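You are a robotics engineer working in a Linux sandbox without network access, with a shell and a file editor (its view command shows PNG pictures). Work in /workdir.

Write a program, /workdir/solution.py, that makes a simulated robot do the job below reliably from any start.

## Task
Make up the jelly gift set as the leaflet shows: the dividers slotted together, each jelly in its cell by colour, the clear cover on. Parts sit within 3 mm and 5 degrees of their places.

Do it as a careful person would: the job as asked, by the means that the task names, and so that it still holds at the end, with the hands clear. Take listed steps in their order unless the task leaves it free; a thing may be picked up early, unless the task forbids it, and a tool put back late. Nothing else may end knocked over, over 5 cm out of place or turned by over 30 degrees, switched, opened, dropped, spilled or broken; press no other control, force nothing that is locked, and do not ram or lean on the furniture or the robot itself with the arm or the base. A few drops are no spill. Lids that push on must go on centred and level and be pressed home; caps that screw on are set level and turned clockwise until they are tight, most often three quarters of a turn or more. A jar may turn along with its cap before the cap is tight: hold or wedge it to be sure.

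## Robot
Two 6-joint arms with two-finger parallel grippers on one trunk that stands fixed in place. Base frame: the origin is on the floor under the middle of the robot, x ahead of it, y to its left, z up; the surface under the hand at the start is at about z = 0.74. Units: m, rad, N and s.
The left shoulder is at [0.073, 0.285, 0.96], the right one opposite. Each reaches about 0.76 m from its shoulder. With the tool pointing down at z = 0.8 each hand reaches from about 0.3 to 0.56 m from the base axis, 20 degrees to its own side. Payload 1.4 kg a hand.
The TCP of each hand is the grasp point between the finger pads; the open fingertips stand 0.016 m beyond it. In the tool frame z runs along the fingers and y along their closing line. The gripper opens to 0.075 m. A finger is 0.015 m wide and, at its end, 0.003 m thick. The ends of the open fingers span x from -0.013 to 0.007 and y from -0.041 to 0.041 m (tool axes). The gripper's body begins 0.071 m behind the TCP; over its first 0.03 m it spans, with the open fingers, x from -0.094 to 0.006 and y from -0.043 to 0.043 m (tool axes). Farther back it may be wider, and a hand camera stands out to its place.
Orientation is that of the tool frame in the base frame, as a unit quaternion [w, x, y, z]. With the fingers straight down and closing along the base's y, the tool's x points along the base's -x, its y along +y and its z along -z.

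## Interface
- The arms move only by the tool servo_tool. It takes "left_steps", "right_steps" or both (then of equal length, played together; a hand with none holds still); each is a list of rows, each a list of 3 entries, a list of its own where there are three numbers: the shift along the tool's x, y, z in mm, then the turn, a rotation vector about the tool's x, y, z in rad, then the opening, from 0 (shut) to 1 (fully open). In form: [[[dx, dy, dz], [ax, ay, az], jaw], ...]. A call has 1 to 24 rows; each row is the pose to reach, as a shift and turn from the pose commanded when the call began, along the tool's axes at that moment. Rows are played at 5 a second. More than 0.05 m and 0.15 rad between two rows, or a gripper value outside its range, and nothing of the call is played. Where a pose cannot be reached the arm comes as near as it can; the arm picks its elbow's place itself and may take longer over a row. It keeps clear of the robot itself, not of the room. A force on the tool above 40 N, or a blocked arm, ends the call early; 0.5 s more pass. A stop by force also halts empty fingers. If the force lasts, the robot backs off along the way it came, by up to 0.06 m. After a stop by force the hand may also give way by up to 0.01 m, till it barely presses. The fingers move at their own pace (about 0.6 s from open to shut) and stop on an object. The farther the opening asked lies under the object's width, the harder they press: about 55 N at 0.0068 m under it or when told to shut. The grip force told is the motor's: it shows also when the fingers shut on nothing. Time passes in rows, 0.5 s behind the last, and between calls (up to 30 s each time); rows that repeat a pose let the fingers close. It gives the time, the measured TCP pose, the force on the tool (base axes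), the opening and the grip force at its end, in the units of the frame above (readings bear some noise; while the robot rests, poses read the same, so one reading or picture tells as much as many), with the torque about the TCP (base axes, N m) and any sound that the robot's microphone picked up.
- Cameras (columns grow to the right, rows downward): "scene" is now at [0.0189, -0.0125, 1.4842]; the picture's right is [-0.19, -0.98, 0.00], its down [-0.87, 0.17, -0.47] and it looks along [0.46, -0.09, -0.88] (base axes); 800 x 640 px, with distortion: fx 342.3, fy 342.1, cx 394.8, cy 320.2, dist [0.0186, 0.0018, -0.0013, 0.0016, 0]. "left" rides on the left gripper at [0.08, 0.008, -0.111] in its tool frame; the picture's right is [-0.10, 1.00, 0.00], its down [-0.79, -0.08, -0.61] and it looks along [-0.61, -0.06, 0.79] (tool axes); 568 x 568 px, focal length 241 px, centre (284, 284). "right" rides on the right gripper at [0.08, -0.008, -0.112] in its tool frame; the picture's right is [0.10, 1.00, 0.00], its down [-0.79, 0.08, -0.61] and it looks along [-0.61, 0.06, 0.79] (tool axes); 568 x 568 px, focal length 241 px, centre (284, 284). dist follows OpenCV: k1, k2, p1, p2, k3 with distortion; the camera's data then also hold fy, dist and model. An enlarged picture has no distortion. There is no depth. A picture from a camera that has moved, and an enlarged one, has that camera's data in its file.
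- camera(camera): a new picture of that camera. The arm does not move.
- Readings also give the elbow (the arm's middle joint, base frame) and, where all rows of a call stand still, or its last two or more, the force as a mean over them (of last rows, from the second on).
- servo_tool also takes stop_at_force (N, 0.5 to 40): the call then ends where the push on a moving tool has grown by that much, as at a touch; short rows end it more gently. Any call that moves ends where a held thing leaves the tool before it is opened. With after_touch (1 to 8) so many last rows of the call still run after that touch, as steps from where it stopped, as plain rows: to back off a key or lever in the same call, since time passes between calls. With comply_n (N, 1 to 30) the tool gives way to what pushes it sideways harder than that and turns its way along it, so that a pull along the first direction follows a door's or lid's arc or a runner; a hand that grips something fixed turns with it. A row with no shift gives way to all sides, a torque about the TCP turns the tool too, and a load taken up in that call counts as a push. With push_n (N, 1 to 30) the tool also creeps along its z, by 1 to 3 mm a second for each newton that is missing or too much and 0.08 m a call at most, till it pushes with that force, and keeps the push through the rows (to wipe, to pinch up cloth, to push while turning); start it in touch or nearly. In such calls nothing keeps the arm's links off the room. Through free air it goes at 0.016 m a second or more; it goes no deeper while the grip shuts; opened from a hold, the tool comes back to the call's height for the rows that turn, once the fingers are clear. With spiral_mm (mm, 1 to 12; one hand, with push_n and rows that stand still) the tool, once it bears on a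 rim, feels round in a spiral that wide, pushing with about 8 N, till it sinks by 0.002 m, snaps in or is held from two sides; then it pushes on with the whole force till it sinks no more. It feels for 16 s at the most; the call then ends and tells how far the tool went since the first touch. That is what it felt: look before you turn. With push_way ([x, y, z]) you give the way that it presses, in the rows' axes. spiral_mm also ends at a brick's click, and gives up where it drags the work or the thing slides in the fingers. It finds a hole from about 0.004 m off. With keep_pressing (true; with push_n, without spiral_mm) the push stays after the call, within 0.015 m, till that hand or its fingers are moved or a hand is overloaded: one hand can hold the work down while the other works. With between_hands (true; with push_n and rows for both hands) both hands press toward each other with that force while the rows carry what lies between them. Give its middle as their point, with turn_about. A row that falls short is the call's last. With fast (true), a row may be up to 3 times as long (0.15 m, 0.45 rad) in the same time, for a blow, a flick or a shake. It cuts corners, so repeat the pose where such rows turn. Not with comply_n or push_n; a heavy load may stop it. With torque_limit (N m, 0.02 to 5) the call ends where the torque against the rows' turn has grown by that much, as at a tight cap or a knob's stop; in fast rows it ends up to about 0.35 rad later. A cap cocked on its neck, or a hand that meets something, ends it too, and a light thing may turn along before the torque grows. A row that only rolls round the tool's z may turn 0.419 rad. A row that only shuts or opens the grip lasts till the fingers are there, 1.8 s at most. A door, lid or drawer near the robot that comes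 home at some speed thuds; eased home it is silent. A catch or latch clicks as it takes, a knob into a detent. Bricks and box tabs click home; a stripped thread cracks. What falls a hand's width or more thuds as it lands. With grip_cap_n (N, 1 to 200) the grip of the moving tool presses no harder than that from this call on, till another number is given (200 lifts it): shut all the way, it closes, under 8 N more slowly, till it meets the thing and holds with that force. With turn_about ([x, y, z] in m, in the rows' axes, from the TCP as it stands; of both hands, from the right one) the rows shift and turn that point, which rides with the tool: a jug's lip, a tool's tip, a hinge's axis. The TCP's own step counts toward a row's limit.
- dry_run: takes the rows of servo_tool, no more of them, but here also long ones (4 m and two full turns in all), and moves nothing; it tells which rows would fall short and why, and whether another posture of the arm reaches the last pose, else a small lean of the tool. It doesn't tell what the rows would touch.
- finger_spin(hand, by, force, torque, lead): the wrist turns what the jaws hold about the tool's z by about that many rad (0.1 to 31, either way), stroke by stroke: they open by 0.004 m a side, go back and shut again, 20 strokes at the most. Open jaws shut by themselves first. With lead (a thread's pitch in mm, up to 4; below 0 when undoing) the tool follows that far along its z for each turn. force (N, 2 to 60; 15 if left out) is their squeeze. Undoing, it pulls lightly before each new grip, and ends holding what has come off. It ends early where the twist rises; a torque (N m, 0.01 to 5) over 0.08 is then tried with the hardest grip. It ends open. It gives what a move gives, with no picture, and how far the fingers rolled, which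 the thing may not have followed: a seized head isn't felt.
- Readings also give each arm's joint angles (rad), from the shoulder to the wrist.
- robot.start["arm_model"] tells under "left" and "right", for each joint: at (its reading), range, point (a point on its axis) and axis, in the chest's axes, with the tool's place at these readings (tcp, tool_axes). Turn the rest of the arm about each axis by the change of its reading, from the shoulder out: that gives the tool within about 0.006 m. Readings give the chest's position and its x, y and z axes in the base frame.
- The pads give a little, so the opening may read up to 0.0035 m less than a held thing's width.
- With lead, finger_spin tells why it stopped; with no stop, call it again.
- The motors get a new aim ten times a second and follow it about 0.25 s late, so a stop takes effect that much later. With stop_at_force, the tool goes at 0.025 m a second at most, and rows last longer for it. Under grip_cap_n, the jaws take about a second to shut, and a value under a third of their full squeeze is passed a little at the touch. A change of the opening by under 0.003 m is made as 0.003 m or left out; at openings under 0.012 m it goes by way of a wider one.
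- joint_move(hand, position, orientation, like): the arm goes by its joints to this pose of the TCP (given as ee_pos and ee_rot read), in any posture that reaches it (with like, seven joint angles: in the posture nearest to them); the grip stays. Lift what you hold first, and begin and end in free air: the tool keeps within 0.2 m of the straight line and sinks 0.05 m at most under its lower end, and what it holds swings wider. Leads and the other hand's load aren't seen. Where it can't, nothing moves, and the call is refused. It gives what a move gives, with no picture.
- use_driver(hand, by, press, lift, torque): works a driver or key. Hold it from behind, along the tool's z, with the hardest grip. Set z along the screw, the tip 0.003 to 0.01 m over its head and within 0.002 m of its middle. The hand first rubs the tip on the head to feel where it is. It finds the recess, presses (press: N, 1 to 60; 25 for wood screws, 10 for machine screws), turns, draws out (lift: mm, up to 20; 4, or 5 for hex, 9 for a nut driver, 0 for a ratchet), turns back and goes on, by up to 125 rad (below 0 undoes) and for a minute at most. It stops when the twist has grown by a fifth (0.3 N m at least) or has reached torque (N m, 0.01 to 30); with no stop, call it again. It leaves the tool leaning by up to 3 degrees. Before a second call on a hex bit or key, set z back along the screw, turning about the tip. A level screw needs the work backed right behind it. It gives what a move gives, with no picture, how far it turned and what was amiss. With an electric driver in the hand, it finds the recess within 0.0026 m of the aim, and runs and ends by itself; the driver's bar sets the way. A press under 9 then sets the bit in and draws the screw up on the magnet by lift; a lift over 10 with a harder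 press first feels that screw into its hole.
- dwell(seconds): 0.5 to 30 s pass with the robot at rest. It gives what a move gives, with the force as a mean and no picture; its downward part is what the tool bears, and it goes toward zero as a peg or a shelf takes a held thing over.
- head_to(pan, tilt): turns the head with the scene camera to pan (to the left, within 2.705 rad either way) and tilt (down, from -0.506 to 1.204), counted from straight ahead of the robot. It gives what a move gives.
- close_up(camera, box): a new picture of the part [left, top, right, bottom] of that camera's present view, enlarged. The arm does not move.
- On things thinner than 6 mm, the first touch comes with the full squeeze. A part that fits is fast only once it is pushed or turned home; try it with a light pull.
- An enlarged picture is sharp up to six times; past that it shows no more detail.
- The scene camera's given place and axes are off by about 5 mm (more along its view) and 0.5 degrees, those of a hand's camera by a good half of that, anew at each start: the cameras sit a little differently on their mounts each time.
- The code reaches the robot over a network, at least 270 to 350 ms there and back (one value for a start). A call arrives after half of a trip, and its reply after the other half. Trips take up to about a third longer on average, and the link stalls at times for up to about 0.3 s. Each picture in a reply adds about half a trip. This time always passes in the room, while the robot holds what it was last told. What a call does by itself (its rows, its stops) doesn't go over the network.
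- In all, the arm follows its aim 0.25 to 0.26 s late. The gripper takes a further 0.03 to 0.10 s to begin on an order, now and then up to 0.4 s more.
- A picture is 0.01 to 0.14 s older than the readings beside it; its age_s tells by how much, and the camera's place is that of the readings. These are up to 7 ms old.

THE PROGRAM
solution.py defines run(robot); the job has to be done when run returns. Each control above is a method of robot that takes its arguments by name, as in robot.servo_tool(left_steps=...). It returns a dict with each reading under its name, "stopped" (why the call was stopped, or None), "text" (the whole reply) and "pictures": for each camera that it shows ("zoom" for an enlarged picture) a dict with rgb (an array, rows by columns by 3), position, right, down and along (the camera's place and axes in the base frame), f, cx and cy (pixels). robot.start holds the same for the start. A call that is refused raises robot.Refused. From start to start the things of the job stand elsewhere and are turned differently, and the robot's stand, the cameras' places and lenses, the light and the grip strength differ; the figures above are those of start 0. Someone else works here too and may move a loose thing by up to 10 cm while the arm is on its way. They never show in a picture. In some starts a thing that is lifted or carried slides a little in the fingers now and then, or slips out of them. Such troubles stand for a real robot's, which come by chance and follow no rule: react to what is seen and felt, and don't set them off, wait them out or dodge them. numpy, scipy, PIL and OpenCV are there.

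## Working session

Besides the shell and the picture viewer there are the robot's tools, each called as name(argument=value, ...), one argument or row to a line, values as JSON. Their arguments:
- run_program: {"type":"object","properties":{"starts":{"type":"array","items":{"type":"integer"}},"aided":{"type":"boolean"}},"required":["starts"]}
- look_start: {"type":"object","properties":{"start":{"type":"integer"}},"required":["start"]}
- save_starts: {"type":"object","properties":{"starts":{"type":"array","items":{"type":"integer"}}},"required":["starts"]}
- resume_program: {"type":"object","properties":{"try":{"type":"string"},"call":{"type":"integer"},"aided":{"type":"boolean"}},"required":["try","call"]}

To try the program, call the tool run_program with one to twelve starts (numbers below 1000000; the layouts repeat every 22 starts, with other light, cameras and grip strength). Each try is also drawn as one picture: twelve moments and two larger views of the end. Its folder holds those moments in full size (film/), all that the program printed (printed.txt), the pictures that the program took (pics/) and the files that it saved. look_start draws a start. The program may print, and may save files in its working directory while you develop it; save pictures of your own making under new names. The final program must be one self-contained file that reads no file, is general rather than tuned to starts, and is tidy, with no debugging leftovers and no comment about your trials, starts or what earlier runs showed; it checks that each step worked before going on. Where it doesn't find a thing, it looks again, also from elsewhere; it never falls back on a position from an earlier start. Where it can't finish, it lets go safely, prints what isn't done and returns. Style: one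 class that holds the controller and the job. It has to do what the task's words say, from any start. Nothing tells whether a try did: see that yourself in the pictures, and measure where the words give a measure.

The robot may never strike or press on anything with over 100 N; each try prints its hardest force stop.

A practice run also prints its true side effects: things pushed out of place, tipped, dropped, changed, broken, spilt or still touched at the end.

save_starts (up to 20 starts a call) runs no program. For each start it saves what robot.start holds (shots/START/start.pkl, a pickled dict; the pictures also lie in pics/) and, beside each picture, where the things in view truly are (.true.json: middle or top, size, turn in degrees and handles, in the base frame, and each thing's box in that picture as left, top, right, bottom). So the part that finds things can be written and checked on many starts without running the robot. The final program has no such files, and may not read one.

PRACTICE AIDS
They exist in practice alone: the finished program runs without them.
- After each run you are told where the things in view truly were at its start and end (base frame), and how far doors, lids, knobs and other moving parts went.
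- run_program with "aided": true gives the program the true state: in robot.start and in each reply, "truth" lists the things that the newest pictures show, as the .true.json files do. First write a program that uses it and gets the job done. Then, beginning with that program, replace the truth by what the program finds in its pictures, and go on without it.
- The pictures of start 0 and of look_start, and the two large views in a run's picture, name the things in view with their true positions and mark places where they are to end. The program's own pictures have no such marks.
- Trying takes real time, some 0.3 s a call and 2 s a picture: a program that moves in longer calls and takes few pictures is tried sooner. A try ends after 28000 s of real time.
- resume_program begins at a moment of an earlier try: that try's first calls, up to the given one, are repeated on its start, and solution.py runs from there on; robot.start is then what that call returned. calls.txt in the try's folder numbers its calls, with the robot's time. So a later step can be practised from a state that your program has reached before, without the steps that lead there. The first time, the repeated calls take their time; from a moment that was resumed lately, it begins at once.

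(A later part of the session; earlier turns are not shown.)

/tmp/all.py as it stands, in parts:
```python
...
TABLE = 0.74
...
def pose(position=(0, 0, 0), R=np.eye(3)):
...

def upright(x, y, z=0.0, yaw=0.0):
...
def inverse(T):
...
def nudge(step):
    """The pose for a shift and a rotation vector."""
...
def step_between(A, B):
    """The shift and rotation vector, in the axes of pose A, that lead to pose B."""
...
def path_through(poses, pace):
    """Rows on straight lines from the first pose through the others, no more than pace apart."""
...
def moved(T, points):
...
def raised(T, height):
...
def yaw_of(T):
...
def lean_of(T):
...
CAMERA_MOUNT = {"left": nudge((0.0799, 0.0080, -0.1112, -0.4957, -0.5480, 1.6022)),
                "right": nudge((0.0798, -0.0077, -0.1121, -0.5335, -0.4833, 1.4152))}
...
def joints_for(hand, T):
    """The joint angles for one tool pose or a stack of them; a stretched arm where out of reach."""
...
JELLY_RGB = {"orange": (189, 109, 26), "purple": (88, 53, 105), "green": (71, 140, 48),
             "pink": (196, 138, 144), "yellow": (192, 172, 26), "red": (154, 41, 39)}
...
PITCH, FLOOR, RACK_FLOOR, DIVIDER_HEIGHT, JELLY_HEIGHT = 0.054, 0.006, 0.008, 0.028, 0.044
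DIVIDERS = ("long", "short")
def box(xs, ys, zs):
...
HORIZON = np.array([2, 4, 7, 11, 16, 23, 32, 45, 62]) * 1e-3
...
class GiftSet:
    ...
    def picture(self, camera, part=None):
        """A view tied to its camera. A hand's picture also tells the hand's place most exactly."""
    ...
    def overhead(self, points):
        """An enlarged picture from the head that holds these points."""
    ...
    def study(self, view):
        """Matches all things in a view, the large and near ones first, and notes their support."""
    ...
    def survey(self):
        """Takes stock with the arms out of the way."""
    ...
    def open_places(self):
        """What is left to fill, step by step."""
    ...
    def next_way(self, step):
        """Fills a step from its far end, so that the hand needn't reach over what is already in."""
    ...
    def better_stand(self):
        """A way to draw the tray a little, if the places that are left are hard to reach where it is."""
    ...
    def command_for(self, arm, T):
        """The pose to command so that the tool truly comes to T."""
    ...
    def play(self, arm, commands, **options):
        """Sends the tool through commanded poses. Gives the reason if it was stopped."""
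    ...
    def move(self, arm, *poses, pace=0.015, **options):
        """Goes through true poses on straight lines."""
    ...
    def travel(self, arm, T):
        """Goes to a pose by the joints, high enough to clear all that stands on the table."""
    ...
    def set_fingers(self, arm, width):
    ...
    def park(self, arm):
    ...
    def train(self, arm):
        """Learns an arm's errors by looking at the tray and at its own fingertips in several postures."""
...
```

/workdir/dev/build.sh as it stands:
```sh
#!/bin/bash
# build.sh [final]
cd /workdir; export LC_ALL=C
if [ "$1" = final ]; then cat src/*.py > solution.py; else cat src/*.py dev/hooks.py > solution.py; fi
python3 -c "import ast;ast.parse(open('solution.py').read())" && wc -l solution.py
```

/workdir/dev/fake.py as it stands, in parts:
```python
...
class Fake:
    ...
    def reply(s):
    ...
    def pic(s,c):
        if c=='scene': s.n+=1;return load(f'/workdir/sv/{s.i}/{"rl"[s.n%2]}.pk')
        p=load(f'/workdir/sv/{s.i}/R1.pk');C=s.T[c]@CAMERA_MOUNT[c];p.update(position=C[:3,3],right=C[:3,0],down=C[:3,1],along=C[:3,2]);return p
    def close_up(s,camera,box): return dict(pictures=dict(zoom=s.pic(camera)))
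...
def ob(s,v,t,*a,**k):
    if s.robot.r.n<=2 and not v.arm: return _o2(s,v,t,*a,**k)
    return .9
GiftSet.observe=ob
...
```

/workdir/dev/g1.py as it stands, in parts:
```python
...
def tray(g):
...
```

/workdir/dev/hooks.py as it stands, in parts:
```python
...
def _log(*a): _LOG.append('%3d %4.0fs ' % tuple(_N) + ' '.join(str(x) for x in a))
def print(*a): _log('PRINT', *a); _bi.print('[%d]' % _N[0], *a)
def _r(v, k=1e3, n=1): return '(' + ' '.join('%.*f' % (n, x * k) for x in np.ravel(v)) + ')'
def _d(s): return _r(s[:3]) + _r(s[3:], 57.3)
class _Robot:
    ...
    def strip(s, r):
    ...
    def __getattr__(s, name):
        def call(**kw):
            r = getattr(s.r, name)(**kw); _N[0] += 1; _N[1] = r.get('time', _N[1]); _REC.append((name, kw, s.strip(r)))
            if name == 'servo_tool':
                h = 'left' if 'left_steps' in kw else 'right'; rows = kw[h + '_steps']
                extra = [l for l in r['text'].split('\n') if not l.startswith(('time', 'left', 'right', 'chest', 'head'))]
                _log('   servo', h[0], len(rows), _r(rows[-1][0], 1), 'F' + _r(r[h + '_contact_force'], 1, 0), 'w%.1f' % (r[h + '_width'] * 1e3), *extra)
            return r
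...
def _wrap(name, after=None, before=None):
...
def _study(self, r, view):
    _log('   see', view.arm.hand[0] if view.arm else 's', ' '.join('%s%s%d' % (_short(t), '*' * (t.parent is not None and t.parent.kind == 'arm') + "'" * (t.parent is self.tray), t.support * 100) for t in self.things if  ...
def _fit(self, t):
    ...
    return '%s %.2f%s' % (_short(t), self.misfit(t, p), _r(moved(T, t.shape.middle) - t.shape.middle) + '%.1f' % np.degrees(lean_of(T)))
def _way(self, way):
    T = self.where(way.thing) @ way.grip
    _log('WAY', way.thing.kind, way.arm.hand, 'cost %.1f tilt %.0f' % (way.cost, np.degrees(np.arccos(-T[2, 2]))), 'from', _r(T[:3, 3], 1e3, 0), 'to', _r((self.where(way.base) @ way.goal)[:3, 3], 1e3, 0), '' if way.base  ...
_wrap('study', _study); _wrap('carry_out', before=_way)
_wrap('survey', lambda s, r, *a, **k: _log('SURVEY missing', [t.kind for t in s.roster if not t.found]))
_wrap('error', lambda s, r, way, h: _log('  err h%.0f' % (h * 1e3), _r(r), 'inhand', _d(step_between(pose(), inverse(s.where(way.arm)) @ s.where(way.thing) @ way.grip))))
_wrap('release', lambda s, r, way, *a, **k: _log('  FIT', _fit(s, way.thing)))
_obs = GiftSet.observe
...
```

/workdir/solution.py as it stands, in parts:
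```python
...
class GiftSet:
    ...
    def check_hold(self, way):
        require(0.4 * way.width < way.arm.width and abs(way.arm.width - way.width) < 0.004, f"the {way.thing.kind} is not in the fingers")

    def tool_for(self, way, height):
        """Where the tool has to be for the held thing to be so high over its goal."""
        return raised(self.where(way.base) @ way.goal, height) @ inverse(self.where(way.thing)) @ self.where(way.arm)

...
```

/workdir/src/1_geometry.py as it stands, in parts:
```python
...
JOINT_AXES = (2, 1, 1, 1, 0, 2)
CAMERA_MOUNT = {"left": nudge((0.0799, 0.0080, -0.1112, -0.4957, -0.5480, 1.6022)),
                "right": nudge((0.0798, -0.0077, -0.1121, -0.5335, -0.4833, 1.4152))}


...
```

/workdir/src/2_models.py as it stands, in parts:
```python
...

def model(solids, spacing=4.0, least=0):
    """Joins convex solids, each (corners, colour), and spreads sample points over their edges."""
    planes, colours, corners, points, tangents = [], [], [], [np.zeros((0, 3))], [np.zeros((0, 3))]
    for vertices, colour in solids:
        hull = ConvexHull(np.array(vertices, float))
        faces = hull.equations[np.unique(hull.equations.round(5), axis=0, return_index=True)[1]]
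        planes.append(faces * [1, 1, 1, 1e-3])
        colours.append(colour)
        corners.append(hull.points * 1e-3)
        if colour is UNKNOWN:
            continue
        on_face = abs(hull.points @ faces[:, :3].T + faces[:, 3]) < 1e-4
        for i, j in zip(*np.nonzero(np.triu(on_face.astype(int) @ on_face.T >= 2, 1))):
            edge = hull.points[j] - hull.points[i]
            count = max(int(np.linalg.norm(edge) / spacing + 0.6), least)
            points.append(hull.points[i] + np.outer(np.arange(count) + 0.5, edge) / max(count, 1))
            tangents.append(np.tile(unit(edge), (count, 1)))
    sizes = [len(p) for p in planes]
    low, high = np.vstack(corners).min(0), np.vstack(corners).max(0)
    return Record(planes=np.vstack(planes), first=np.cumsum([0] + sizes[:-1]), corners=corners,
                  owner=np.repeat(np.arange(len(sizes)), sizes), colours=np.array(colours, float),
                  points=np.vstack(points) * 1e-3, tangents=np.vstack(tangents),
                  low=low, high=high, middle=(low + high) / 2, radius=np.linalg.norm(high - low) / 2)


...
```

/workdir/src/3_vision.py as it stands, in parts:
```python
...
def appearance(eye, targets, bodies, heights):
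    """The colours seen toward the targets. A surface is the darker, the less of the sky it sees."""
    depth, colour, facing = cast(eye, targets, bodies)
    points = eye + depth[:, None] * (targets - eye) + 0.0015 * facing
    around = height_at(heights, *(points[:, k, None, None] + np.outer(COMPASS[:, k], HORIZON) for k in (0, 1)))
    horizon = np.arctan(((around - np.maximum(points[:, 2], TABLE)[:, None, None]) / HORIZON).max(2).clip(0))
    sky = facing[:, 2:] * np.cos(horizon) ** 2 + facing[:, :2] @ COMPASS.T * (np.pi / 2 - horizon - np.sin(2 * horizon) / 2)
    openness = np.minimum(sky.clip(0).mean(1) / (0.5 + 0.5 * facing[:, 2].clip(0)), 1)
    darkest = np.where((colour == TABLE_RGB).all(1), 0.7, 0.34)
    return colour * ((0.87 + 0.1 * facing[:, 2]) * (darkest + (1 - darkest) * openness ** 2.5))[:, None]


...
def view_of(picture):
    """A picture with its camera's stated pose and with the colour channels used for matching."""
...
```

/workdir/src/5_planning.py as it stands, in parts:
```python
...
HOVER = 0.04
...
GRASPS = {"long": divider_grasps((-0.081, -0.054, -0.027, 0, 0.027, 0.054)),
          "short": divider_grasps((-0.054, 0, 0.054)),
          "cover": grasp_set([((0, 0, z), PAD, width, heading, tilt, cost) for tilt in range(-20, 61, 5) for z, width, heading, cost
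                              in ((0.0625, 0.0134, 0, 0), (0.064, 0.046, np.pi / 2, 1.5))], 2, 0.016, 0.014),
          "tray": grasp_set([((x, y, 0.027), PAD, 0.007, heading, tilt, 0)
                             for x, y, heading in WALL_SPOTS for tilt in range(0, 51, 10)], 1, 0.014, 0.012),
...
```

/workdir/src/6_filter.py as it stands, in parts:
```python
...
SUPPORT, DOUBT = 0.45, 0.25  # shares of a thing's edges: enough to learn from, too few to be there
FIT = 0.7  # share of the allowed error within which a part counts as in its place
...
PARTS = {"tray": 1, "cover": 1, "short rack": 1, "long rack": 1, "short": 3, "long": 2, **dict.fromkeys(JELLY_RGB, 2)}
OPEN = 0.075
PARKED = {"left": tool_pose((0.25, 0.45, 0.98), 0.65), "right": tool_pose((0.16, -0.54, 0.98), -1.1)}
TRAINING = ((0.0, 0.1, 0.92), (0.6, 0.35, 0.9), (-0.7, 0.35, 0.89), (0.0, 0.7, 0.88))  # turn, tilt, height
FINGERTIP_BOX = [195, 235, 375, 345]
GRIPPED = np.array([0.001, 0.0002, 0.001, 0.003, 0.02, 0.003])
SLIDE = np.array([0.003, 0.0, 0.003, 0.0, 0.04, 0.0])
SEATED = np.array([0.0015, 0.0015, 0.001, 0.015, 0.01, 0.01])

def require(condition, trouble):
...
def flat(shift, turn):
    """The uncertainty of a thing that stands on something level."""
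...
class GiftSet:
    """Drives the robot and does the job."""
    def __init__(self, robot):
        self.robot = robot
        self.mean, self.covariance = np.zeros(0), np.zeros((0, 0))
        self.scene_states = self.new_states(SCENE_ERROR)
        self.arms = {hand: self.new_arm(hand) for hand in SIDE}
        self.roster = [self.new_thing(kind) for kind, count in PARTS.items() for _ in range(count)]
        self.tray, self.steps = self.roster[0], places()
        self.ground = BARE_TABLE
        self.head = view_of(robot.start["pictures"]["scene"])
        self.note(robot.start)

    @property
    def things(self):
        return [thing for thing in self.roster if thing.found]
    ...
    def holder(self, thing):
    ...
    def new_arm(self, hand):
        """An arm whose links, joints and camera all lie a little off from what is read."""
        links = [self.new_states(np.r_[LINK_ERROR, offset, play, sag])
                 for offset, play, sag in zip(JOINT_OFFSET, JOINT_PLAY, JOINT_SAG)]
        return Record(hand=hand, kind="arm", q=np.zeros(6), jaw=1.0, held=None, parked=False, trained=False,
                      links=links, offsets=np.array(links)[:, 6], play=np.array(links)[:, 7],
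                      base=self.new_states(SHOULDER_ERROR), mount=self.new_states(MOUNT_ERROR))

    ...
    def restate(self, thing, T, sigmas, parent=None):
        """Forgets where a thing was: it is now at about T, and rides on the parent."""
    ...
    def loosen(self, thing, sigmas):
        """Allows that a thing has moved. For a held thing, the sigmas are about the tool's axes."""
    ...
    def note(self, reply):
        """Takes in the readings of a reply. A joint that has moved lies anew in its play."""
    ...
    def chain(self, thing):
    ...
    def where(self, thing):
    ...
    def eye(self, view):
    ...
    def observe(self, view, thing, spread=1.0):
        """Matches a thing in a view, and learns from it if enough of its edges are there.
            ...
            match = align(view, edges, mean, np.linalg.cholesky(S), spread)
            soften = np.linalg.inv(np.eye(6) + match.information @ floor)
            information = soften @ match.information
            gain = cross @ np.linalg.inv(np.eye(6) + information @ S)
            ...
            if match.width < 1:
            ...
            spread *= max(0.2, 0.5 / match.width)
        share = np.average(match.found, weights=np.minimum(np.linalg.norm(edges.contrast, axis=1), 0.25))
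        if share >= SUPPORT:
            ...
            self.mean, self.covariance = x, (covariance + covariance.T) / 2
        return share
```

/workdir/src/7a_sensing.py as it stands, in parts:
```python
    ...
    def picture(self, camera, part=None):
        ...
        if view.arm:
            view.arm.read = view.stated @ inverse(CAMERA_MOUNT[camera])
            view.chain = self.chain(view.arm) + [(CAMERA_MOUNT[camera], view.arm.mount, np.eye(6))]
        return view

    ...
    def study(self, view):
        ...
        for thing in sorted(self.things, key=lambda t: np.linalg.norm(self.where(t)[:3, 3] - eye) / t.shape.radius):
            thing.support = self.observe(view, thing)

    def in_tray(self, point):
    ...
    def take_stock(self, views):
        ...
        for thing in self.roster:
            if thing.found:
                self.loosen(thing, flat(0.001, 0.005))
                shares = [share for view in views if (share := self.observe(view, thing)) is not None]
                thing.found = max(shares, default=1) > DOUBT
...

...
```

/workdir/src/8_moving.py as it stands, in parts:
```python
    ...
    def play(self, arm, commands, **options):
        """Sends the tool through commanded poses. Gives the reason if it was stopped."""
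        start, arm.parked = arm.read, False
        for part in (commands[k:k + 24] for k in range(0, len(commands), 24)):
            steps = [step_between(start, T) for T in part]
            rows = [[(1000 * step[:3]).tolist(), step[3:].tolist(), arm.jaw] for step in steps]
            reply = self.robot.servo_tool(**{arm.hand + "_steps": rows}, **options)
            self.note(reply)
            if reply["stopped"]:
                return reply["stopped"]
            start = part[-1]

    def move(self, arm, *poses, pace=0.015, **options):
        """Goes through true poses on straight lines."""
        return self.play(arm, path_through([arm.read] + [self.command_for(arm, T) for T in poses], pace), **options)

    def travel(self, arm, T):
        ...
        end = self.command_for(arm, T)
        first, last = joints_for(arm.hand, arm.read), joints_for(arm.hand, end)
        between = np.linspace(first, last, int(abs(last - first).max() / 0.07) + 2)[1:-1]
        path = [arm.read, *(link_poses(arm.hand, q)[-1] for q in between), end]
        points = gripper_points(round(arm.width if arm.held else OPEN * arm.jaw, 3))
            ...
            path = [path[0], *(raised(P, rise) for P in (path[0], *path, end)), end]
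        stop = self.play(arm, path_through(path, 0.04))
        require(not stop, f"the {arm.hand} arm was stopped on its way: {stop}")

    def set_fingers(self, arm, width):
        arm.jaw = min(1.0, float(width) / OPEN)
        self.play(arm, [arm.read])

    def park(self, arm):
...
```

View /workdir/v/a.png

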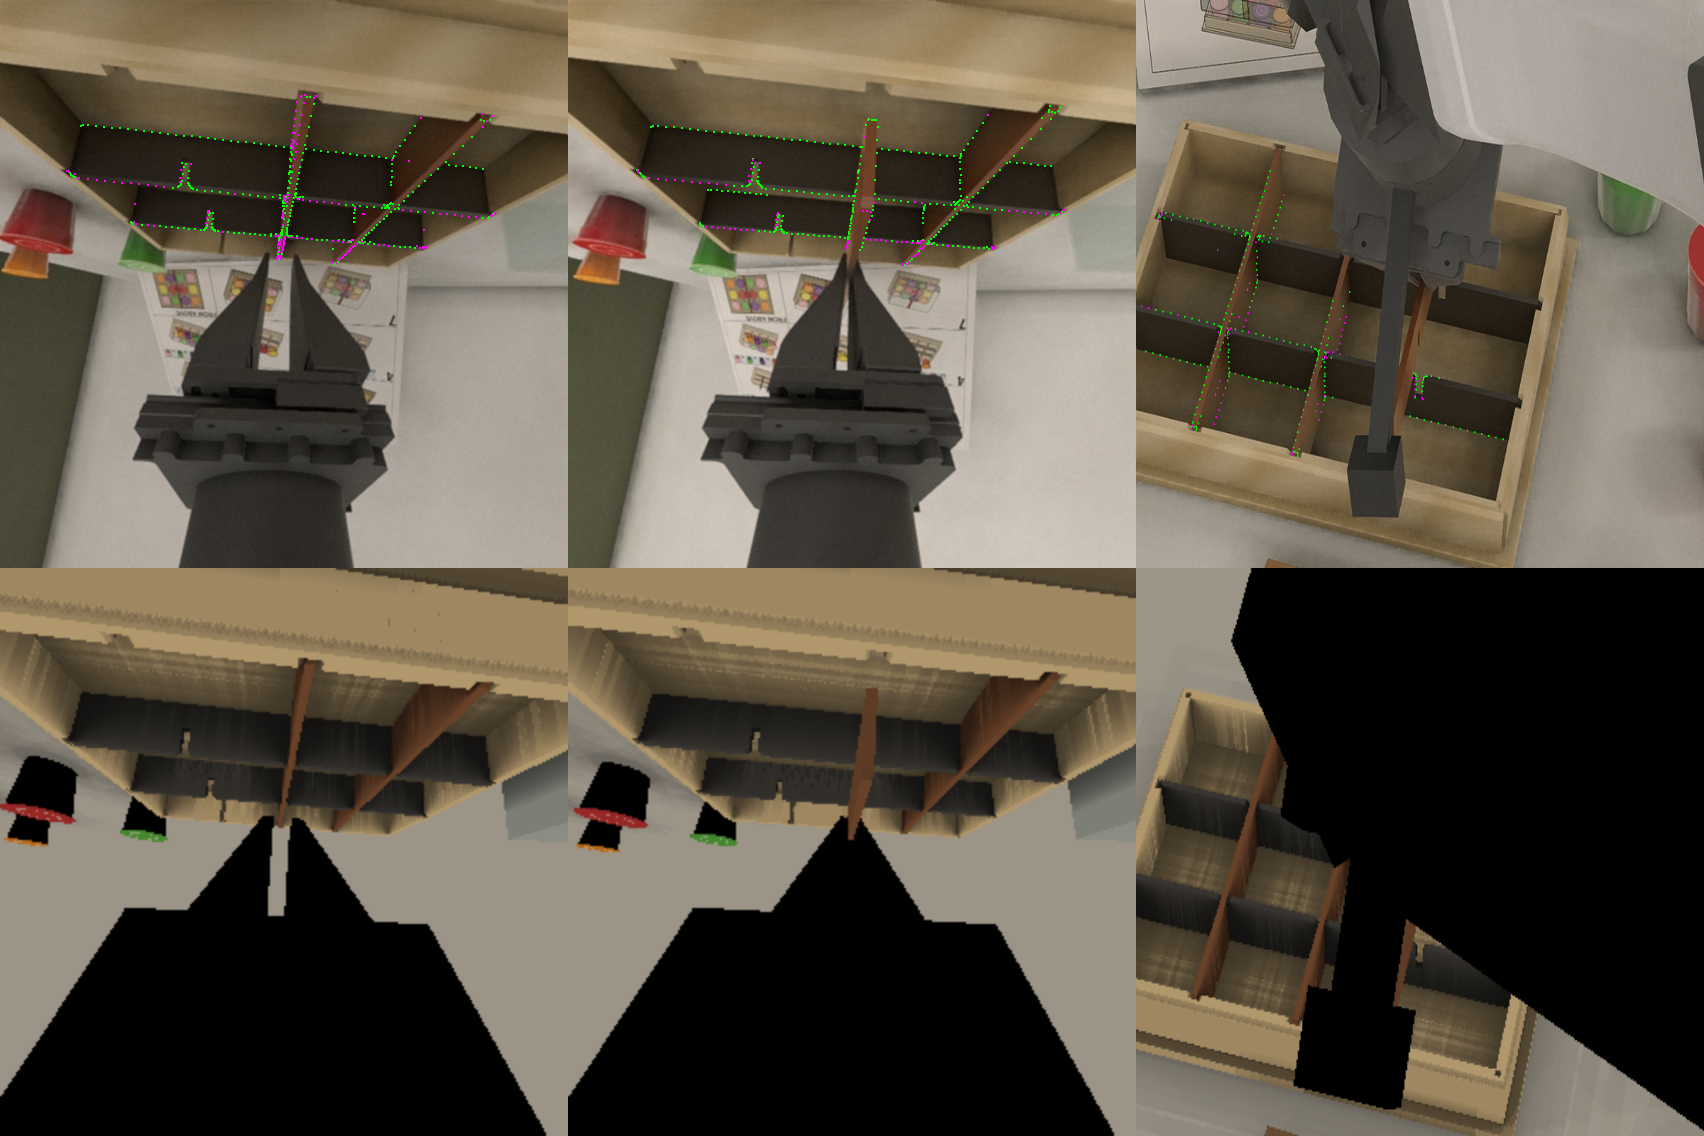

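```bash
cd /workdir && cat > dev/sub.py <<'E'
def sub(f,a,b,n=1):
    f='/workdir/src/'+[x for x in __import__('os').listdir('/workdir/src') if x.startswith(f)][0] if '/' not in f else f
    s=open(f).read();assert a in s,(f,a);open(f,'w').write(s.replace(a,b) if n==0 else s.replace(a,b,n))
E
python3 - <<'E'
exec(open('/workdir/dev/sub.py').read())
sub('3',"+ 0.0015 * facing\n","+ 0.0025 * facing\n    points[:, 2] -= 0.012 * (facing[:, 2] < 0.5)\n")
sub('2','def model(solids, spacing=4.0, least=0):','def model(solids, spacing=4.0, y_spacing=None):')
sub('2','count = max(int(np.linalg.norm(edge) / spacing + 0.6), least)','count = int(np.linalg.norm(edge / (spacing, y_spacing or spacing, spacing)) + 0.6)')
sub('2','least=3','y_spacing=1.0')
E
python3 dev/v3.py 012_start13 012_start0 & python3 dev/s1.py | cut -c1-200; wait
```

```text
('cover', '', 'hand') 4 old [0.66 0.67 0.69] new [0.76 0.76 0.77]
('cover', '', 'scene') 1 old [0.56 0.56 0.56] new [0.89 0.89 0.89]
('jelly', '', 'hand') 3 old [0.9  0.91 0.93] new [0.92 0.92 0.92]
('long', '', 'hand') 15 old [0.6  0.64 0.7 ] new [0.53 0.66 0.79]
('long', 'held', 'hand') 19 old [0.8  0.88 0.92] new [0.81 0.9  0.95]
('long', 'held', 'scene') 1 old [0.99 0.99 0.99] new [0.93 0.93 0.93]
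('long', 'tray', 'hand') 38 old [0.04 0.5  0.74] new [0.27 0.49 0.73]
('long', 'tray', 'scene') 9 old [0.87 0.88 0.93] new [0.87 0.87 0.9 ]
('long rack', '', 'hand') 13 old [0.35 0.67 0.94] new [0.71 0.93 0.96]
('short', '', 'hand') 12 old [0.52 0.57 0.74] new [0.57 0.59 0.72]
('short', 'held', 'hand') 11 old [0.52 0.56 0.68] new [0.61 0.66 0.73]
('short', 'tray', 'hand') 15 old [0.33 0.45 0.7 ] new [0.55 0.69 0.85]
('short', 'tray', 'scene') 2 old [0.33 0.34 0.4 ] new [0.65 0.67 0.76]
('short rack', '', 'hand') 6 old [0.84 0.84 0.87] new [0.9  0.91 0.94]
('tray', '', 'hand') 37 old [0.65 0.7  0.75] new [0.63 0.74 0.8 ]
('tray', '', 'scene') 6 old [0.58 0.59 0.74] new [0.61 0.63 0.74]
0.2298256256541268
0 21 err 17 t81 c88 s82 l83 s92 s88 s91 l91 l91 o100 o99 p99 p99 g99 g98 p95 p98 y100 y97 r97 r95 7.0s
1 21 err 5 t77 c89 s68 l88 s96 s92 s94 l91 l97 o100 o97 p98 p98 g98 g98 p100 p97 y100 y100 r96 r96 6.7s
2 21 err 8 t80 c89 s74 l88 s91 s88 s96 l93 l92 o100 o100 p98 p98 g98 g98 p94 p93 y100 y100 r96 r95 5.9s
3 21 err 5 t76 c86 s79 l86 s96 s95 s96 l96 l95 o100 o99 p96 p99 g98 g98 p97 p95 y100 y100 r99 r96 5.8s
4 21 err 10 t75 c92 s79 l90 s98 s94 s95 l94 l93 o100 o99 p98 p99 g98 g98 p98 p98 y100 y100 r97 r96 6.0s
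5 21 err 11 t79 c90 s85 l89 s93 s94 s97 l93 l92 o99 o100 p99 p97 g98 g97 p98 p94 y100 y96 r98 r95 5.9s
6 21 err 8 t83 c92 s81 l80 s96 s95 s95 l90 l89 o100 o99 p99 p99 g99 g94 p97 p98 y100 y100 r99 r97 5.7s
7 21 err 6 t81 c92 s83 l91 s94 s92 s93 l96 l92 o100 o100 p99 p97 g99 g98 p96 p93 y100 y100 r98 r96 5.6s
8 21 err 7 t81 c93 s74 l89 s95 s93 s95 l89 l94 o100 o100 p98 p99 g99 g99 p100 p98 y100 y100 r100 r94 5.6s
9 21 err 8 t74 c90 s60 l79 s95 s94 s96 l94 l92 o99 o98 p98 p98 g98 g93 p93 p93 y99 y98 r95 r94 6.1s
10 21 err 9 t77 c93 s73 l92 s97 s94 s95 l89 l92 o100 o99 p99 p99 g99 g99 p96 p99 y100 y100 r96 r99 5.8s
11 21 err 2 t86 c91 s79 l86 s86 s90 s92 l90 l93 o100 o100 p98 p99 g98 g98 p95 p98 y100 y100 r98 r97 5.5s
12 21 err 13 t78 c93 s68 l90 s92 s95 s95 l95 l93 o100 o100 p98 p99 g98 g99 p96 p96 y100 y98 r96 r94 5.4s
13 21 err 8 t72 c92 s77 l88 s98 s99 s99 l93 l96 o100 o99 p95 p98 g98 g98 p99 p92 y100 y100 r98 r96 5.3s
14 21 err 6 t76 c89 s76 l93 s94 s90 s93 l93 l90 o100 o96 p98 p99 g99 g98 p96 p98 y100 y100 r99 r93 5.4s
15 21 err 9 t73 c93 s69 l88 s93 s88 s93 l95 l94 o99 o98 p99 p96 g98 g98 p95 p95 y100 y97 r98 r96 5.7s
16 21 err 5 t76 c93 s70 l86 s87 s90 s94 l94 l90 o99 o97 p99 p96 g98 g98 p95 p91 y98 y97 r97 r93 5.5s
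17 21 err 9 t68 c93 s84 l91 s96 s92 s92 l90 l92 o100 o100 p98 p99 g99 g99 p99 p98 y100 y100 r100 r99 5.5s
18 21 err 9 t77 c92 s63 l88 s98 s94 s93 l92 l95 o99 o100 p98 p98 g99 g94 p95 p97 y100 y100 r95 r97 5.7s
19 21 err 5 t80 c91 s58 l81 s86 s83 s96 l80 l92 o99 o94 p99 p96 g99 g94 p97 p94 y100 y99 r98 r97 5.3s
20 21 err 15 t76 c89 s67 l87 s91 s93 s95 l92 l91 o100 o94 p99 p98 g98 g98 p99 p96 y100 y100 r99 r98 5.3s
21 21 err 13 t78 c87 s71 l88 s92 s91 s92 l88 l91 o98 o96 p99 p98 g98 g94 p98 p96 y100 y99 r96 r97 5.2s
```

```bash
cd /workdir && python3 - <<'E'
exec(open('/workdir/dev/sub.py').read())
sub('3',"    points[:, 2] -= 0.012 * (facing[:, 2] < 0.5)\n","")
sub('3',"""    horizon = np.arctan(((around - np.maximum(points[:, 2], TABLE)[:, None, None]) / HORIZON).max(2).clip(0))
""","""    rise = (around - np.maximum(points[:, 2], TABLE + 1e-4)[:, None, None]).clip(0)
    horizon = np.arctan(((rise + 0.012 * (rise > 0) * (facing[:, 2, None, None] < 0.5)) / HORIZON).max(2))
""")
E
python3 dev/v3.py 012_start13 012_start0
```

```text
('cover', '', 'hand') 4 old [0.66 0.67 0.69] new [0.77 0.77 0.78]
('cover', '', 'scene') 1 old [0.56 0.56 0.56] new [0.83 0.83 0.83]
('jelly', '', 'hand') 3 old [0.9  0.91 0.93] new [0.92 0.92 0.92]
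('long', '', 'hand') 15 old [0.6  0.64 0.7 ] new [0.64 0.72 0.78]
('long', 'held', 'hand') 19 old [0.8  0.88 0.92] new [0.82 0.9  0.96]
('long', 'held', 'scene') 1 old [0.99 0.99 0.99] new [1. 1. 1.]
('long', 'tray', 'hand') 38 old [0.04 0.5  0.74] new [0.06 0.44 0.76]
('long', 'tray', 'scene') 9 old [0.87 0.88 0.93] new [0.76 0.81 0.86]
('long rack', '', 'hand') 13 old [0.35 0.67 0.94] new [0.71 0.93 0.96]
('short', '', 'hand') 12 old [0.52 0.57 0.74] new [0.54 0.57 0.75]
('short', 'held', 'hand') 11 old [0.52 0.56 0.68] new [0.8  0.8  0.88]
('short', 'tray', 'hand') 15 old [0.33 0.45 0.7 ] new [0.5  0.66 0.82]
('short', 'tray', 'scene') 2 old [0.33 0.34 0.4 ] new [0.7  0.72 0.81]
('short rack', '', 'hand') 6 old [0.84 0.84 0.87] new [0.9  0.9  0.94]
('tray', '', 'hand') 37 old [0.65 0.7  0.75] new [0.56 0.6  0.71]
('tray', '', 'scene') 6 old [0.58 0.59 0.74] new [0.62 0.62 0.66]
0.19728782919586682
```

```bash
cd /workdir && python3 - <<'E'
exec(open('/workdir/dev/sub.py').read())
sub('3',"""    rise = (around - np.maximum(points[:, 2], TABLE + 1e-4)[:, None, None]).clip(0)
    horizon = np.arctan(((rise + 0.012 * (rise > 0) * (facing[:, 2, None, None] < 0.5)) / HORIZON).max(2))
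""","""    level = np.maximum(points[:, 2] - 0.012 * (facing[:, 2] < 0.5) * (points[:, 2] < TABLE + 0.035), TABLE)
    horizon = np.arctan(((around - level[:, None, None]) / HORIZON).max(2).clip(0))
""")
E
python3 dev/v3.py 012_start13 012_start0 | grep -v -e rack -e jelly -e cover
```

```text
('long', '', 'hand') 15 old [0.6  0.64 0.7 ] new [0.53 0.66 0.79]
('long', 'held', 'hand') 19 old [0.8  0.88 0.92] new [0.82 0.9  0.96]
('long', 'held', 'scene') 1 old [0.99 0.99 0.99] new [0.93 0.93 0.93]
('long', 'tray', 'hand') 38 old [0.04 0.5  0.74] new [0.27 0.49 0.73]
('long', 'tray', 'scene') 9 old [0.87 0.88 0.93] new [0.87 0.87 0.9 ]
('short', '', 'hand') 12 old [0.52 0.57 0.74] new [0.57 0.59 0.72]
('short', 'held', 'hand') 11 old [0.52 0.56 0.68] new [0.82 0.86 0.9 ]
('short', 'tray', 'hand') 15 old [0.33 0.45 0.7 ] new [0.55 0.69 0.85]
('short', 'tray', 'scene') 2 old [0.33 0.34 0.4 ] new [0.65 0.67 0.76]
('tray', '', 'hand') 37 old [0.65 0.7  0.75] new [0.63 0.74 0.8 ]
('tray', '', 'scene') 6 old [0.58 0.59 0.74] new [0.61 0.63 0.74]
0.19672900340596183
```

```bash
cd /workdir && python3 - <<'E'
exec(open('/workdir/dev/sub.py').read())
sub('1','''CAMERA_MOUNT = {"left": nudge((0.0799, 0.0080, -0.1112, -0.4957, -0.5480, 1.6022)),
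                "right": nudge((0.0798, -0.0077, -0.1121, -0.5335, -0.4833, 1.4152))}
''','')
sub('6','''        self.note(robot.start)
''','''        self.note(robot.start)
        for hand, arm in self.arms.items():
            arm.command, arm.camera = arm.read, inverse(arm.read) @ view_of(robot.start["pictures"][hand]).stated
''')
sub('6','jaw=1.0, held=None, parked=False, trained=False,','jaw=1.0, moves=5, held=None, parked=False, trained=False,')
sub('6','GRIPPED = np.array([0.001, 0.0002, 0.001, 0.003, 0.02, 0.003])','GRIPPED = np.array([0.0006, 0.0002, 0.0006, 0.003, 0.004, 0.003])')
sub('6','SEATED = np.array([0.0015, 0.0015, 0.001, 0.015, 0.01, 0.01])','''SLOTTED = np.array([0.0004, 0.0004, 0.0015, 0.015, 0.015, 0.003])
STOOD = np.array([0.002, 0.002, 0.0003, 0.01, 0.01, 0.001])''')
sub('6','''        share = np.average(''','''        thing.sensitivity = edges.jacobian[match.found]
        share = np.average(''')
sub('6','''        return share
''','''        return share

    def observe_held(self, view, thing):
        """A held thing counts as having slid in the fingers only if that shifts its edges clearly."""
        mean, covariance = self.mean, self.covariance.copy()
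        self.loosen(thing, SLIDE)
        share = self.observe(view, thing)
        if (share or 0) >= SUPPORT and np.sum(abs(thing.sensitivity @ (self.mean - mean)[thing.states]) > 2.5) > 2:
            return share
        self.mean, self.covariance = mean, covariance
        return self.observe(view, thing)
''')
sub('7a','''view.arm.read = view.stated @ inverse(CAMERA_MOUNT[camera])
            view.chain = self.chain(view.arm) + [(CAMERA_MOUNT[camera], view.arm.mount, np.eye(6))]''','''view.arm.read = view.stated @ inverse(view.arm.camera)
            view.chain = self.chain(view.arm) + [(view.arm.camera, view.arm.mount, np.eye(6))]''')
sub('7a','''            thing.support = self.observe(view, thing)
''','''            in_hand = view.arm and view.arm.held is thing
            thing.support = self.observe_held(view, thing) if in_hand else self.observe(view, thing)
''')
sub('7a','''            if thing.found:
                self.loosen(thing, flat(0.001, 0.005))
''','''            if thing.found and not self.holder(thing):
                self.loosen(thing, flat(0.001, 0.005))
''')
sub('8','''        """Sends the tool through commanded poses. Gives the reason if it was stopped."""
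        start, arm.parked = arm.read, False
        for part in (commands[k:k + 24] for k in range(0, len(commands), 24)):
            steps = [step_between(start, T) for T in part]
''','''        """Sends the tool through commanded poses. Gives the reason if it was stopped.

        Rows count from the last command. A stop resets it; the readings after that tell to what."""
        arm.parked = False
        for part in (commands[k:k + 24] for k in range(0, len(commands), 24)):
            steps = [step_between(arm.command, T) for T in part]
''')
sub('8','''                return reply["stopped"]
            start = part[-1]
''','''                arm.command, arm.moves = arm.read, 1
                return reply["stopped"]
            arm.command = part[-1]
            if not options:
                arm.moves = min(arm.moves + 1, 20)
                arm.command = arm.command @ nudge(step_between(arm.command, arm.read) / arm.moves)
''')
sub('8','''        """Goes through true poses on straight lines."""
        return self.play(arm, path_through([arm.read] + [self.command_for(arm, T) for T in poses], pace), **options)
''','''        """Goes through true poses on straight lines, and lets the arm come to rest."""
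        rows = path_through([arm.command] + [self.command_for(arm, T) for T in poses], pace)
        return self.play(arm, rows + rows[-1:] * 2, **options)
''')
sub('8','joints_for(arm.hand, arm.read), joints','joints_for(arm.hand, arm.command), joints')
sub('8','path = [arm.read, *(link','path = [arm.command, *(link')
sub('8','stop = self.play(arm, path_through(path, 0.04))','stop = self.play(arm, path_through(path + [end] * 2, 0.04))')
sub('8','''    def set_fingers(self, arm, width):
        arm.jaw = min(1.0, float(width) / OPEN)
        self.play(arm, [arm.read])
''','''    def set_fingers(self, arm, width, squeeze=200):
        arm.jaw = min(1.0, float(width) / OPEN)
        self.play(arm, [arm.command], grip_cap_n=squeeze)
''')
E
cat > src/9_job.py <<'E'
    # ------------------------------------------------------------ handling

    def look(self, arm, *things):
        """Looks with the hand's camera, and from the head too if it takes that to see the things."""
        self.study(self.picture(arm.hand))
        missed = [thing for thing in things if (thing.support or 0) < SUPPORT]
        if missed:
            self.study(self.overhead(self.where(missed[0])[:3, 3] + 0.15 * np.vstack([np.eye(3), -np.eye(3)])))
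        for thing in missed:
            require(thing.support is None or thing.support >= SUPPORT, f"the {thing.kind} is not where it should be")

    def miss(self, arm, target):
        """How far the tool, or the corners of what it holds, are from a target: sideways and in height."""
        T, points = self.where(arm), np.zeros((1, 3))
        if arm.held:
            points = moved(inverse(T) @ self.where(arm.held), box(*zip(arm.held.shape.low, arm.held.shape.high)))
        misses = moved(T, points) - moved(target, points)
        return np.linalg.norm(misses[:, :2], axis=1).max(), abs(misses[:, 2]).max()

    def come_down(self, arm, target, tolerance, thing):
        """Lowers the tool onto a target that each look may shift. Gives the offset of the aim that met it.

        Small steps stick in the joints, so each try begins higher up."""
        trim = np.zeros(6)
        for attempt in range(6):
            aim = target() @ nudge(trim)
            top = raised(aim, max(self.where(arm)[2, 3] - aim[2, 3], 0.008))
            stop = self.move(arm, top, top, aim, pace=0.005, stop_at_force=TOUCH)
            require(not stop, f"the {arm.hand} hand was stopped: {stop}")
            self.look(arm, thing)
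            sideways, upward = self.miss(arm, target())
            if max(sideways, upward / 2.5) < tolerance * (1 + 0.15 * attempt):
                return trim
            trim = (trim - step_between(aim, self.where(arm))) / 2
        raise RuntimeError(f"the {arm.hand} hand doesn't get to its place")

    def take(self, way):
        arm, thing = way.arm, way.thing
        arm.jaw = float(way.width + GRASPS[thing.kind].opening) / OPEN
        self.travel(arm, raised(self.where(thing) @ way.grip, HOVER))
        self.loosen(thing, flat(0.002, 0.01))
        self.look(arm, thing)
        self.come_down(arm, lambda: self.where(thing) @ way.grip, 0.002, thing)
        self.set_fingers(arm, 0, squeeze=25 if thing.kind in JELLY_RGB else 200)
        view = self.picture(arm.hand)
        free = (1, 0, 1, 1, 1, 1) if thing.kind in JELLY_RGB else (1, 0, 1, 0, 1, 0)
        grip = way.grip @ nudge(step_between(self.where(thing) @ way.grip, self.where(arm)) * free)
        arm.held = thing
        self.restate(thing, self.where(arm) @ inverse(grip), GRIPPED, arm)
        self.check_hold(way)
        self.study(view)

    def check_hold(self, way):
        require(0.4 * way.width < way.arm.width < way.width + 0.004, f"the {way.thing.kind} is not in the fingers")

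    def tool_for(self, way, height):
        """Where the tool has to be for the held thing to be so high over its goal."""
        return raised(self.where(way.base) @ way.goal, height) @ inverse(self.where(way.thing)) @ self.where(way.arm)

    def insert(self, way, depths):
        """Lines the held thing up at the first height and lowers it by the others. Tells if it went in."""
        arm = way.arm
        trim = self.come_down(arm, lambda: self.tool_for(way, depths[0]), 0.001, way.base or way.thing)
        for height in depths[1:]:
            self.move(arm, self.tool_for(way, height) @ nudge(trim), pace=0.004, stop_at_force=TOUCH)
            self.check_hold(way)
            self.loosen(self.tray, flat(0.001, 0.005))
            self.look(arm, way.base or way.thing)
            if self.miss(arm, self.tool_for(way, max(height, 0)))[1] > 0.003:
                return False
        return True

    def put(self, way):
        arm, thing = way.arm, way.thing
        slotted = way.base and thing.kind not in JELLY_RGB
        hover, depths = 0.044 if thing.kind in DIVIDERS else 0.055, (0.031, 0.021, -0.001) if slotted else (0.004, -0.001)
        for _ in range(4):
            self.move(arm, raised(self.where(arm), max(TABLE + FLOOR + hover - self.where(thing)[2, 3], 0)))
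            self.check_hold(way)
            self.travel(arm, self.tool_for(way, hover))
            self.check_hold(way)
            self.loosen(self.tray, flat(0.001, 0.005))
            self.look(arm, way.base or thing)
            if self.insert(way, depths):
                return self.release(way)
        raise RuntimeError(f"the {thing.kind} doesn't go in")

    def drag(self, way):
        self.move(way.arm, self.tool_for(way, 0), pace=0.008, stop_at_force=TOUCH)
        self.release(way)

    def release(self, way):
        arm, thing = way.arm, way.thing
        T = self.where(thing)
        self.set_fingers(arm, way.width + GRASPS[thing.kind].release)
        arm.held = None
        if way.base:
            self.restate(thing, self.where(way.base) @ way.goal, STOOD if thing.kind in JELLY_RGB else SLOTTED, way.base)
            for other in self.things:
                if other.parent is self.tray and other.kind in JELLY_RGB:
                    self.loosen(other, flat(0.0005, 0.001))
            self.loosen(self.tray, flat(0.001, 0.005))
        else:
            self.restate(thing, upright(*T[:2, 3], TABLE, yaw_of(T)), flat(0.003, 0.03))
        self.move(arm, raised(self.where(arm), HOVER), pace=0.008)
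        self.look(arm, thing)

    # ------------------------------------------------------------ the job

    def carry_out(self, way):
        for other in self.arms.values():
            if other is not way.arm:
                self.park(other)
        if not way.arm.trained:
            return self.train(way.arm)
        self.take(way)
        self.drag(way) if way.thing is self.tray else self.put(way)

    def let_go(self):
        for arm in self.arms.values():
            if arm.held:
                thing, T = arm.held, self.where(arm.held)
                self.set_fingers(arm, arm.width + 0.012)
                arm.held, thing.found = None, False
                self.restate(thing, T, flat(0.01, 0.1))
            if not arm.parked:
                self.move(arm, raised(self.where(arm), HOVER))

    def work(self):
        self.survey()
        troubles = 0
        for _ in range(40):
            try:
                steps = self.open_places()
                if not steps or troubles > 2:
                    break
                way = (len(steps) == len(self.steps) and self.better_stand()) or self.next_way(steps[0])
                require(np.isfinite(way.cost), "no way")
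                self.carry_out(way)
            except RuntimeError as trouble:
                print(trouble)
                troubles += 1
                self.let_go()
                self.survey()
        self.survey()


def run(robot):
    GiftSet(robot).work()
E
python3 - <<'E'
exec(open('/workdir/dev/sub.py').read())
sub('6','OPEN = 0.075\n','OPEN, TOUCH = 0.075, 25\n')
h='/workdir/dev/hooks.py'
sub(h,"_REC.append((name, kw, s.strip(r)))","_REC.append((name, kw, s.strip(r))); s.truth = r.get('truth')")
sub(h,"""_wrap('error', lambda s, r, way, h: _log('  err h%.0f' % (h * 1e3), _r(r), 'inhand', _d(step_between(pose(), inverse(s.where(way.arm)) @ s.where(way.thing) @ way.grip))))""",
"""_W = [None]
def _true(s, t):
    tr = s.robot.truth or []; c = moved(s.where(t), t.shape.middle); c0 = moved(s.where(s.tray), s.tray.shape.middle)
    a = [x for x in tr if x['name'].startswith(t.kind)]; b = [x for x in tr if 'tray' in x['name']]
    if not a or not b: return ''
    a = min(a, key=lambda x: np.linalg.norm(x['centre'] - c))
    return 'est-true ' + _r(s.where(s.tray)[:3, :3].T @ ((c - c0) - (np.array(a['centre']) - b[0]['centre']))) + ' tilt %.1f/%d' % (np.degrees(lean_of(s.where(t))), a['tilt'])
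def _miss(s, r, arm, target):
    w = _W[0]; _log('  miss', _r(r), *(['h%.1f' % ((s.where(w.thing)[2, 3] - .746) * 1e3), 'inhand', _d(step_between(pose(), inverse(s.where(arm)) @ s.where(w.thing) @ w.grip)), _true(s, w.thing)] if arm.held else []))
_wrap('miss', _miss)""")
sub(h,"def _way(self, way):\n","def _way(self, way):\n    _W[0] = way\n")
sub(h,"_log('  FIT', _fit(s, way.thing))","_log('  FIT', _fit(s, way.thing), _true(s, way.thing))")
sub(h,"'w%.1f' % (r[h + '_width'] * 1e3), *extra)","'w%.1f' % (r[h + '_width'] * 1e3), *extra, r['stopped'] or '')")
sub(h,"for t in self.things if t.support is not None))","for t in self.things if t.support is not None and (t.parent is not None or np.linalg.norm(self.where(t)[:3, 3] - self.eye(view)[:3, 3]) < .2 + t.shape.radius or not view.arm)))")
sub('/workdir/dev/fake.py',"C=s.T[c]@CAMERA_MOUNT[c]","C=s.T[c]@run.job.arms[c].camera")
sub('/workdir/dev/fake.py',"    return .9","    t.sensitivity=np.zeros((1,6));return .9")
E
dev/build.sh && time python3 dev/fake.py 0
```

```text
1283 solution.py
calls 340, 454 s, cpu 17 s; found 21; misfits co0.00 sh0.00 sh0.00 sh0.00 lo0.00 lo0.00 or0.00 or0.00 pu0.00 pu0.00 gr0.00 gr0.00 pi0.00 pi0.00 ye0.00 ye0.00 re0.00 re0.00
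real	0m16.869s
user	0m16.918s
sys	0m0.416s
```

run_program(
  starts=[0,13,3],
  aided=true,
)

```text
start 0: the program ran to its end; ended at 758 s after 415 calls; force stops 0; side effects: none; picture: runs/014_start0/film.png
truly, at the start (base frame, m): wooden gift tray middle [0.501, -0.044, 0.757], turned -88.0 degrees; long divider middle [0.313, -0.007, 0.762], turned -106.0 degrees; long divider middle [0.348, -0.017, 0.762], turned -106.0 degrees; short divider middle [0.287, 0.224, 0.762], turned -93.0 degrees; short divider middle [0.323, 0.223, 0.762], turned -93.0 degrees; short divider middle [0.359, 0.221, 0.762], turned -93.0 degrees; orange jelly middle [0.293, -0.324, 0.762], turned -162.0 degrees; purple jelly middle [0.354, -0.224, 0.762], turned -70.0 degrees; green jelly middle [0.572, -0.208, 0.762], turned -87.0 degrees; pink jelly middle [0.337, -0.397, 0.762], turned -96.0 degrees; yellow jelly middle [0.642, -0.363, 0.762], turned -149.0 degrees; red jelly middle [0.65, -0.15, 0.762], turned -72.0 degrees; red jelly middle [0.454, -0.479, 0.762], turned -89.0 degrees; yellow jelly middle [0.482, -0.409, 0.762], turned -88.0 degrees; pink jelly middle [0.468, -0.26, 0.762], turned -85.0 degrees; green jelly middle [0.355, -0.467, 0.762], turned 99.0 degrees
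truly, at the end (base frame, m): wooden gift tray middle [0.504, -0.044, 0.757], turned -88.0 degrees; long divider middle [0.477, -0.045, 0.76], turned -88.0 degrees; long divider middle [0.531, -0.043, 0.76], turned -88.0 degrees; short divider middle [0.502, 0.01, 0.76], turned 2.0 degrees; short divider middle [0.506, -0.097, 0.76], turned -178.0 degrees; orange jelly middle [0.453, -0.126, 0.768], turned 162.0 degrees; purple jelly middle [0.452, -0.072, 0.768], turned -105.0 degrees; green jelly middle [0.559, -0.068, 0.768], turned -40.0 degrees; pink jelly middle [0.448, 0.035, 0.768], turned -11.0 degrees; yellow jelly middle [0.508, -0.125, 0.768], turned -95.0 degrees; red jelly middle [0.506, -0.07, 0.768], turned -40.0 degrees; red jelly middle [0.503, -0.018, 0.768], turned -19.0 degrees; yellow jelly middle [0.502, 0.037, 0.768], turned -26.0 degrees; pink jelly middle [0.561, -0.122, 0.768], turned -46.0 degrees; green jelly middle [0.45, -0.019, 0.768], turned 123.0 degrees; purple jelly middle [0.558, -0.014, 0.768], turned -102.0 degrees
calls 415, 757 s, cpu 91 s; found 21; misfits co0.41 sh0.17 sh0.11 sh0.08 lo0.04 lo0.16 or0.11 or0.34 pu0.18 pu0.19 gr0.38 gr0.31 pi0.26 pi0.12 ye0.45 ye0.19 re0.48 re0.21

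start 13: the program ran to its end; ended at 274 s after 144 calls; force stops 0; side effects: none; picture: runs/014_start13/film.png
truly, at the start (base frame, m): wooden gift tray middle [0.633, -0.082, 0.757], turned 90.0 degrees; long divider middle [0.42, -0.053, 0.762], turned -116.0 degrees; long divider middle [0.452, -0.068, 0.762], turned -116.0 degrees; short divider middle [0.349, 0.166, 0.762], turned -76.0 degrees; short divider middle [0.384, 0.175, 0.762], turned -76.0 degrees; short divider middle [0.419, 0.184, 0.762], turned -76.0 degrees; orange jelly middle [0.414, -0.366, 0.762], turned -73.0 degrees; purple jelly middle [0.386, -0.236, 0.762], turned -89.0 degrees; green jelly middle [0.66, -0.254, 0.762], turned 4.0 degrees; pink jelly middle [0.344, -0.385, 0.762], turned 169.0 degrees; yellow jelly middle [0.595, -0.476, 0.762], turned 64.0 degrees; red jelly middle [0.588, -0.288, 0.762], turned -101.0 degrees; red jelly middle [0.42, -0.468, 0.762], turned -28.0 degrees; yellow jelly middle [0.511, -0.503, 0.762], turned -103.0 degrees; pink jelly middle [0.503, -0.276, 0.762], turned -98.0 degrees; green jelly middle [0.44, -0.549, 0.762], turned 168.0 degrees
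truly, at the end (base frame, m): wooden gift tray middle [0.612, -0.06, 0.757], turned 66.0 degrees; long divider middle [0.587, -0.049, 0.76], turned -114.0 degrees; long divider middle [0.636, -0.071, 0.76], turned -114.0 degrees; short divider middle [0.349, 0.166, 0.762], turned -76.0 degrees; short divider middle [0.384, 0.175, 0.762], turned -76.0 degrees; short divider middle [0.419, 0.184, 0.762], turned -76.0 degrees; orange jelly middle [0.414, -0.366, 0.762], turned -73.0 degrees; purple jelly middle [0.386, -0.236, 0.762], turned -89.0 degrees; green jelly middle [0.66, -0.254, 0.762], turned 4.0 degrees; pink jelly middle [0.344, -0.385, 0.762], turned 169.0 degrees; yellow jelly middle [0.595, -0.476, 0.762], turned 64.0 degrees; red jelly middle [0.588, -0.288, 0.762], turned -101.0 degrees; red jelly middle [0.42, -0.468, 0.762], turned -28.0 degrees; yellow jelly middle [0.511, -0.503, 0.762], turned -103.0 degrees; pink jelly middle [0.503, -0.276, 0.762], turned -98.0 degrees; green jelly middle [0.44, -0.549, 0.762], turned 168.0 degrees
[115] the long doesn't go in
[128] the long is not where it should be
[137] the long is not where it should be
calls 144, 270 s, cpu 48 s; found 21; misfits co87.92 sh111.82 sh103.89 sh96.80 lo0.08 lo0.04 or92.93 or135.56 pu98.16 pu79.99 gr163.31 gr49.17 pi121.90 pi57.95 ye125.01 ye113.92 re141.28 re67.92

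start 3: the program ran to its end; ended at 836 s after 408 calls; force stops 0; side effects: none; picture: runs/014_start3/film.png
truly, at the start (base frame, m): wooden gift tray middle [0.537, 0.004, 0.757], turned -90.0 degrees; long divider middle [0.371, -0.047, 0.762], turned -86.0 degrees; long divider middle [0.407, -0.045, 0.762], turned -86.0 degrees; short divider middle [0.356, 0.231, 0.762], turned -95.0 degrees; short divider middle [0.392, 0.228, 0.762], turned -95.0 degrees; short divider middle [0.428, 0.224, 0.762], turned -95.0 degrees; orange jelly middle [0.37, -0.27, 0.762], turned -56.0 degrees; purple jelly middle [0.41, -0.195, 0.762], turned -90.0 degrees; green jelly middle [0.588, -0.182, 0.762], turned 4.0 degrees; pink jelly middle [0.401, -0.351, 0.762], turned 117.0 degrees; yellow jelly middle [0.559, -0.387, 0.762], turned -93.0 degrees; red jelly middle [0.652, -0.255, 0.762], turned -44.0 degrees; red jelly middle [0.474, -0.459, 0.762], turned 174.0 degrees; yellow jelly middle [0.479, -0.341, 0.762], turned -113.0 degrees; pink jelly middle [0.498, -0.183, 0.762], turned -8.0 degrees; green jelly middle [0.382, -0.44, 0.762], turned -65.0 degrees
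truly, at the end (base frame, m): wooden gift tray middle [0.537, 0.004, 0.757], turned -90.0 degrees; long divider middle [0.564, 0.004, 0.76], turned -90.0 degrees; long divider middle [0.51, 0.004, 0.76], turned -90.0 degrees; short divider middle [0.537, 0.058, 0.76], turned 0.0 degrees; short divider middle [0.537, 0.004, 0.76], turned 0.0 degrees; short divider middle [0.536, -0.05, 0.76], turned 0.0 degrees; orange jelly middle [0.592, 0.084, 0.768], turned -26.0 degrees; purple jelly middle [0.591, 0.031, 0.768], turned -83.0 degrees; green jelly middle [0.591, -0.022, 0.768], turned 33.0 degrees; pink jelly middle [0.484, 0.086, 0.768], turned 116.0 degrees; yellow jelly middle [0.538, 0.086, 0.768], turned -41.0 degrees; red jelly middle [0.538, -0.023, 0.768], turned 0.0 degrees; red jelly middle [0.537, 0.031, 0.768], turned -82.0 degrees; yellow jelly middle [0.538, -0.077, 0.768], turned -61.0 degrees; pink jelly middle [0.591, -0.076, 0.768], turned 14.0 degrees; green jelly middle [0.484, 0.032, 0.768], turned -58.0 degrees
calls 408, 834 s, cpu 89 s; found 21; misfits co0.49 sh0.20 sh0.18 sh0.19 lo0.04 lo0.13 or0.45 or0.38 pu0.33 pu0.10 gr0.32 gr0.29 pi0.22 pi0.39 ye0.43 ye0.20 re0.11 re0.43
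```

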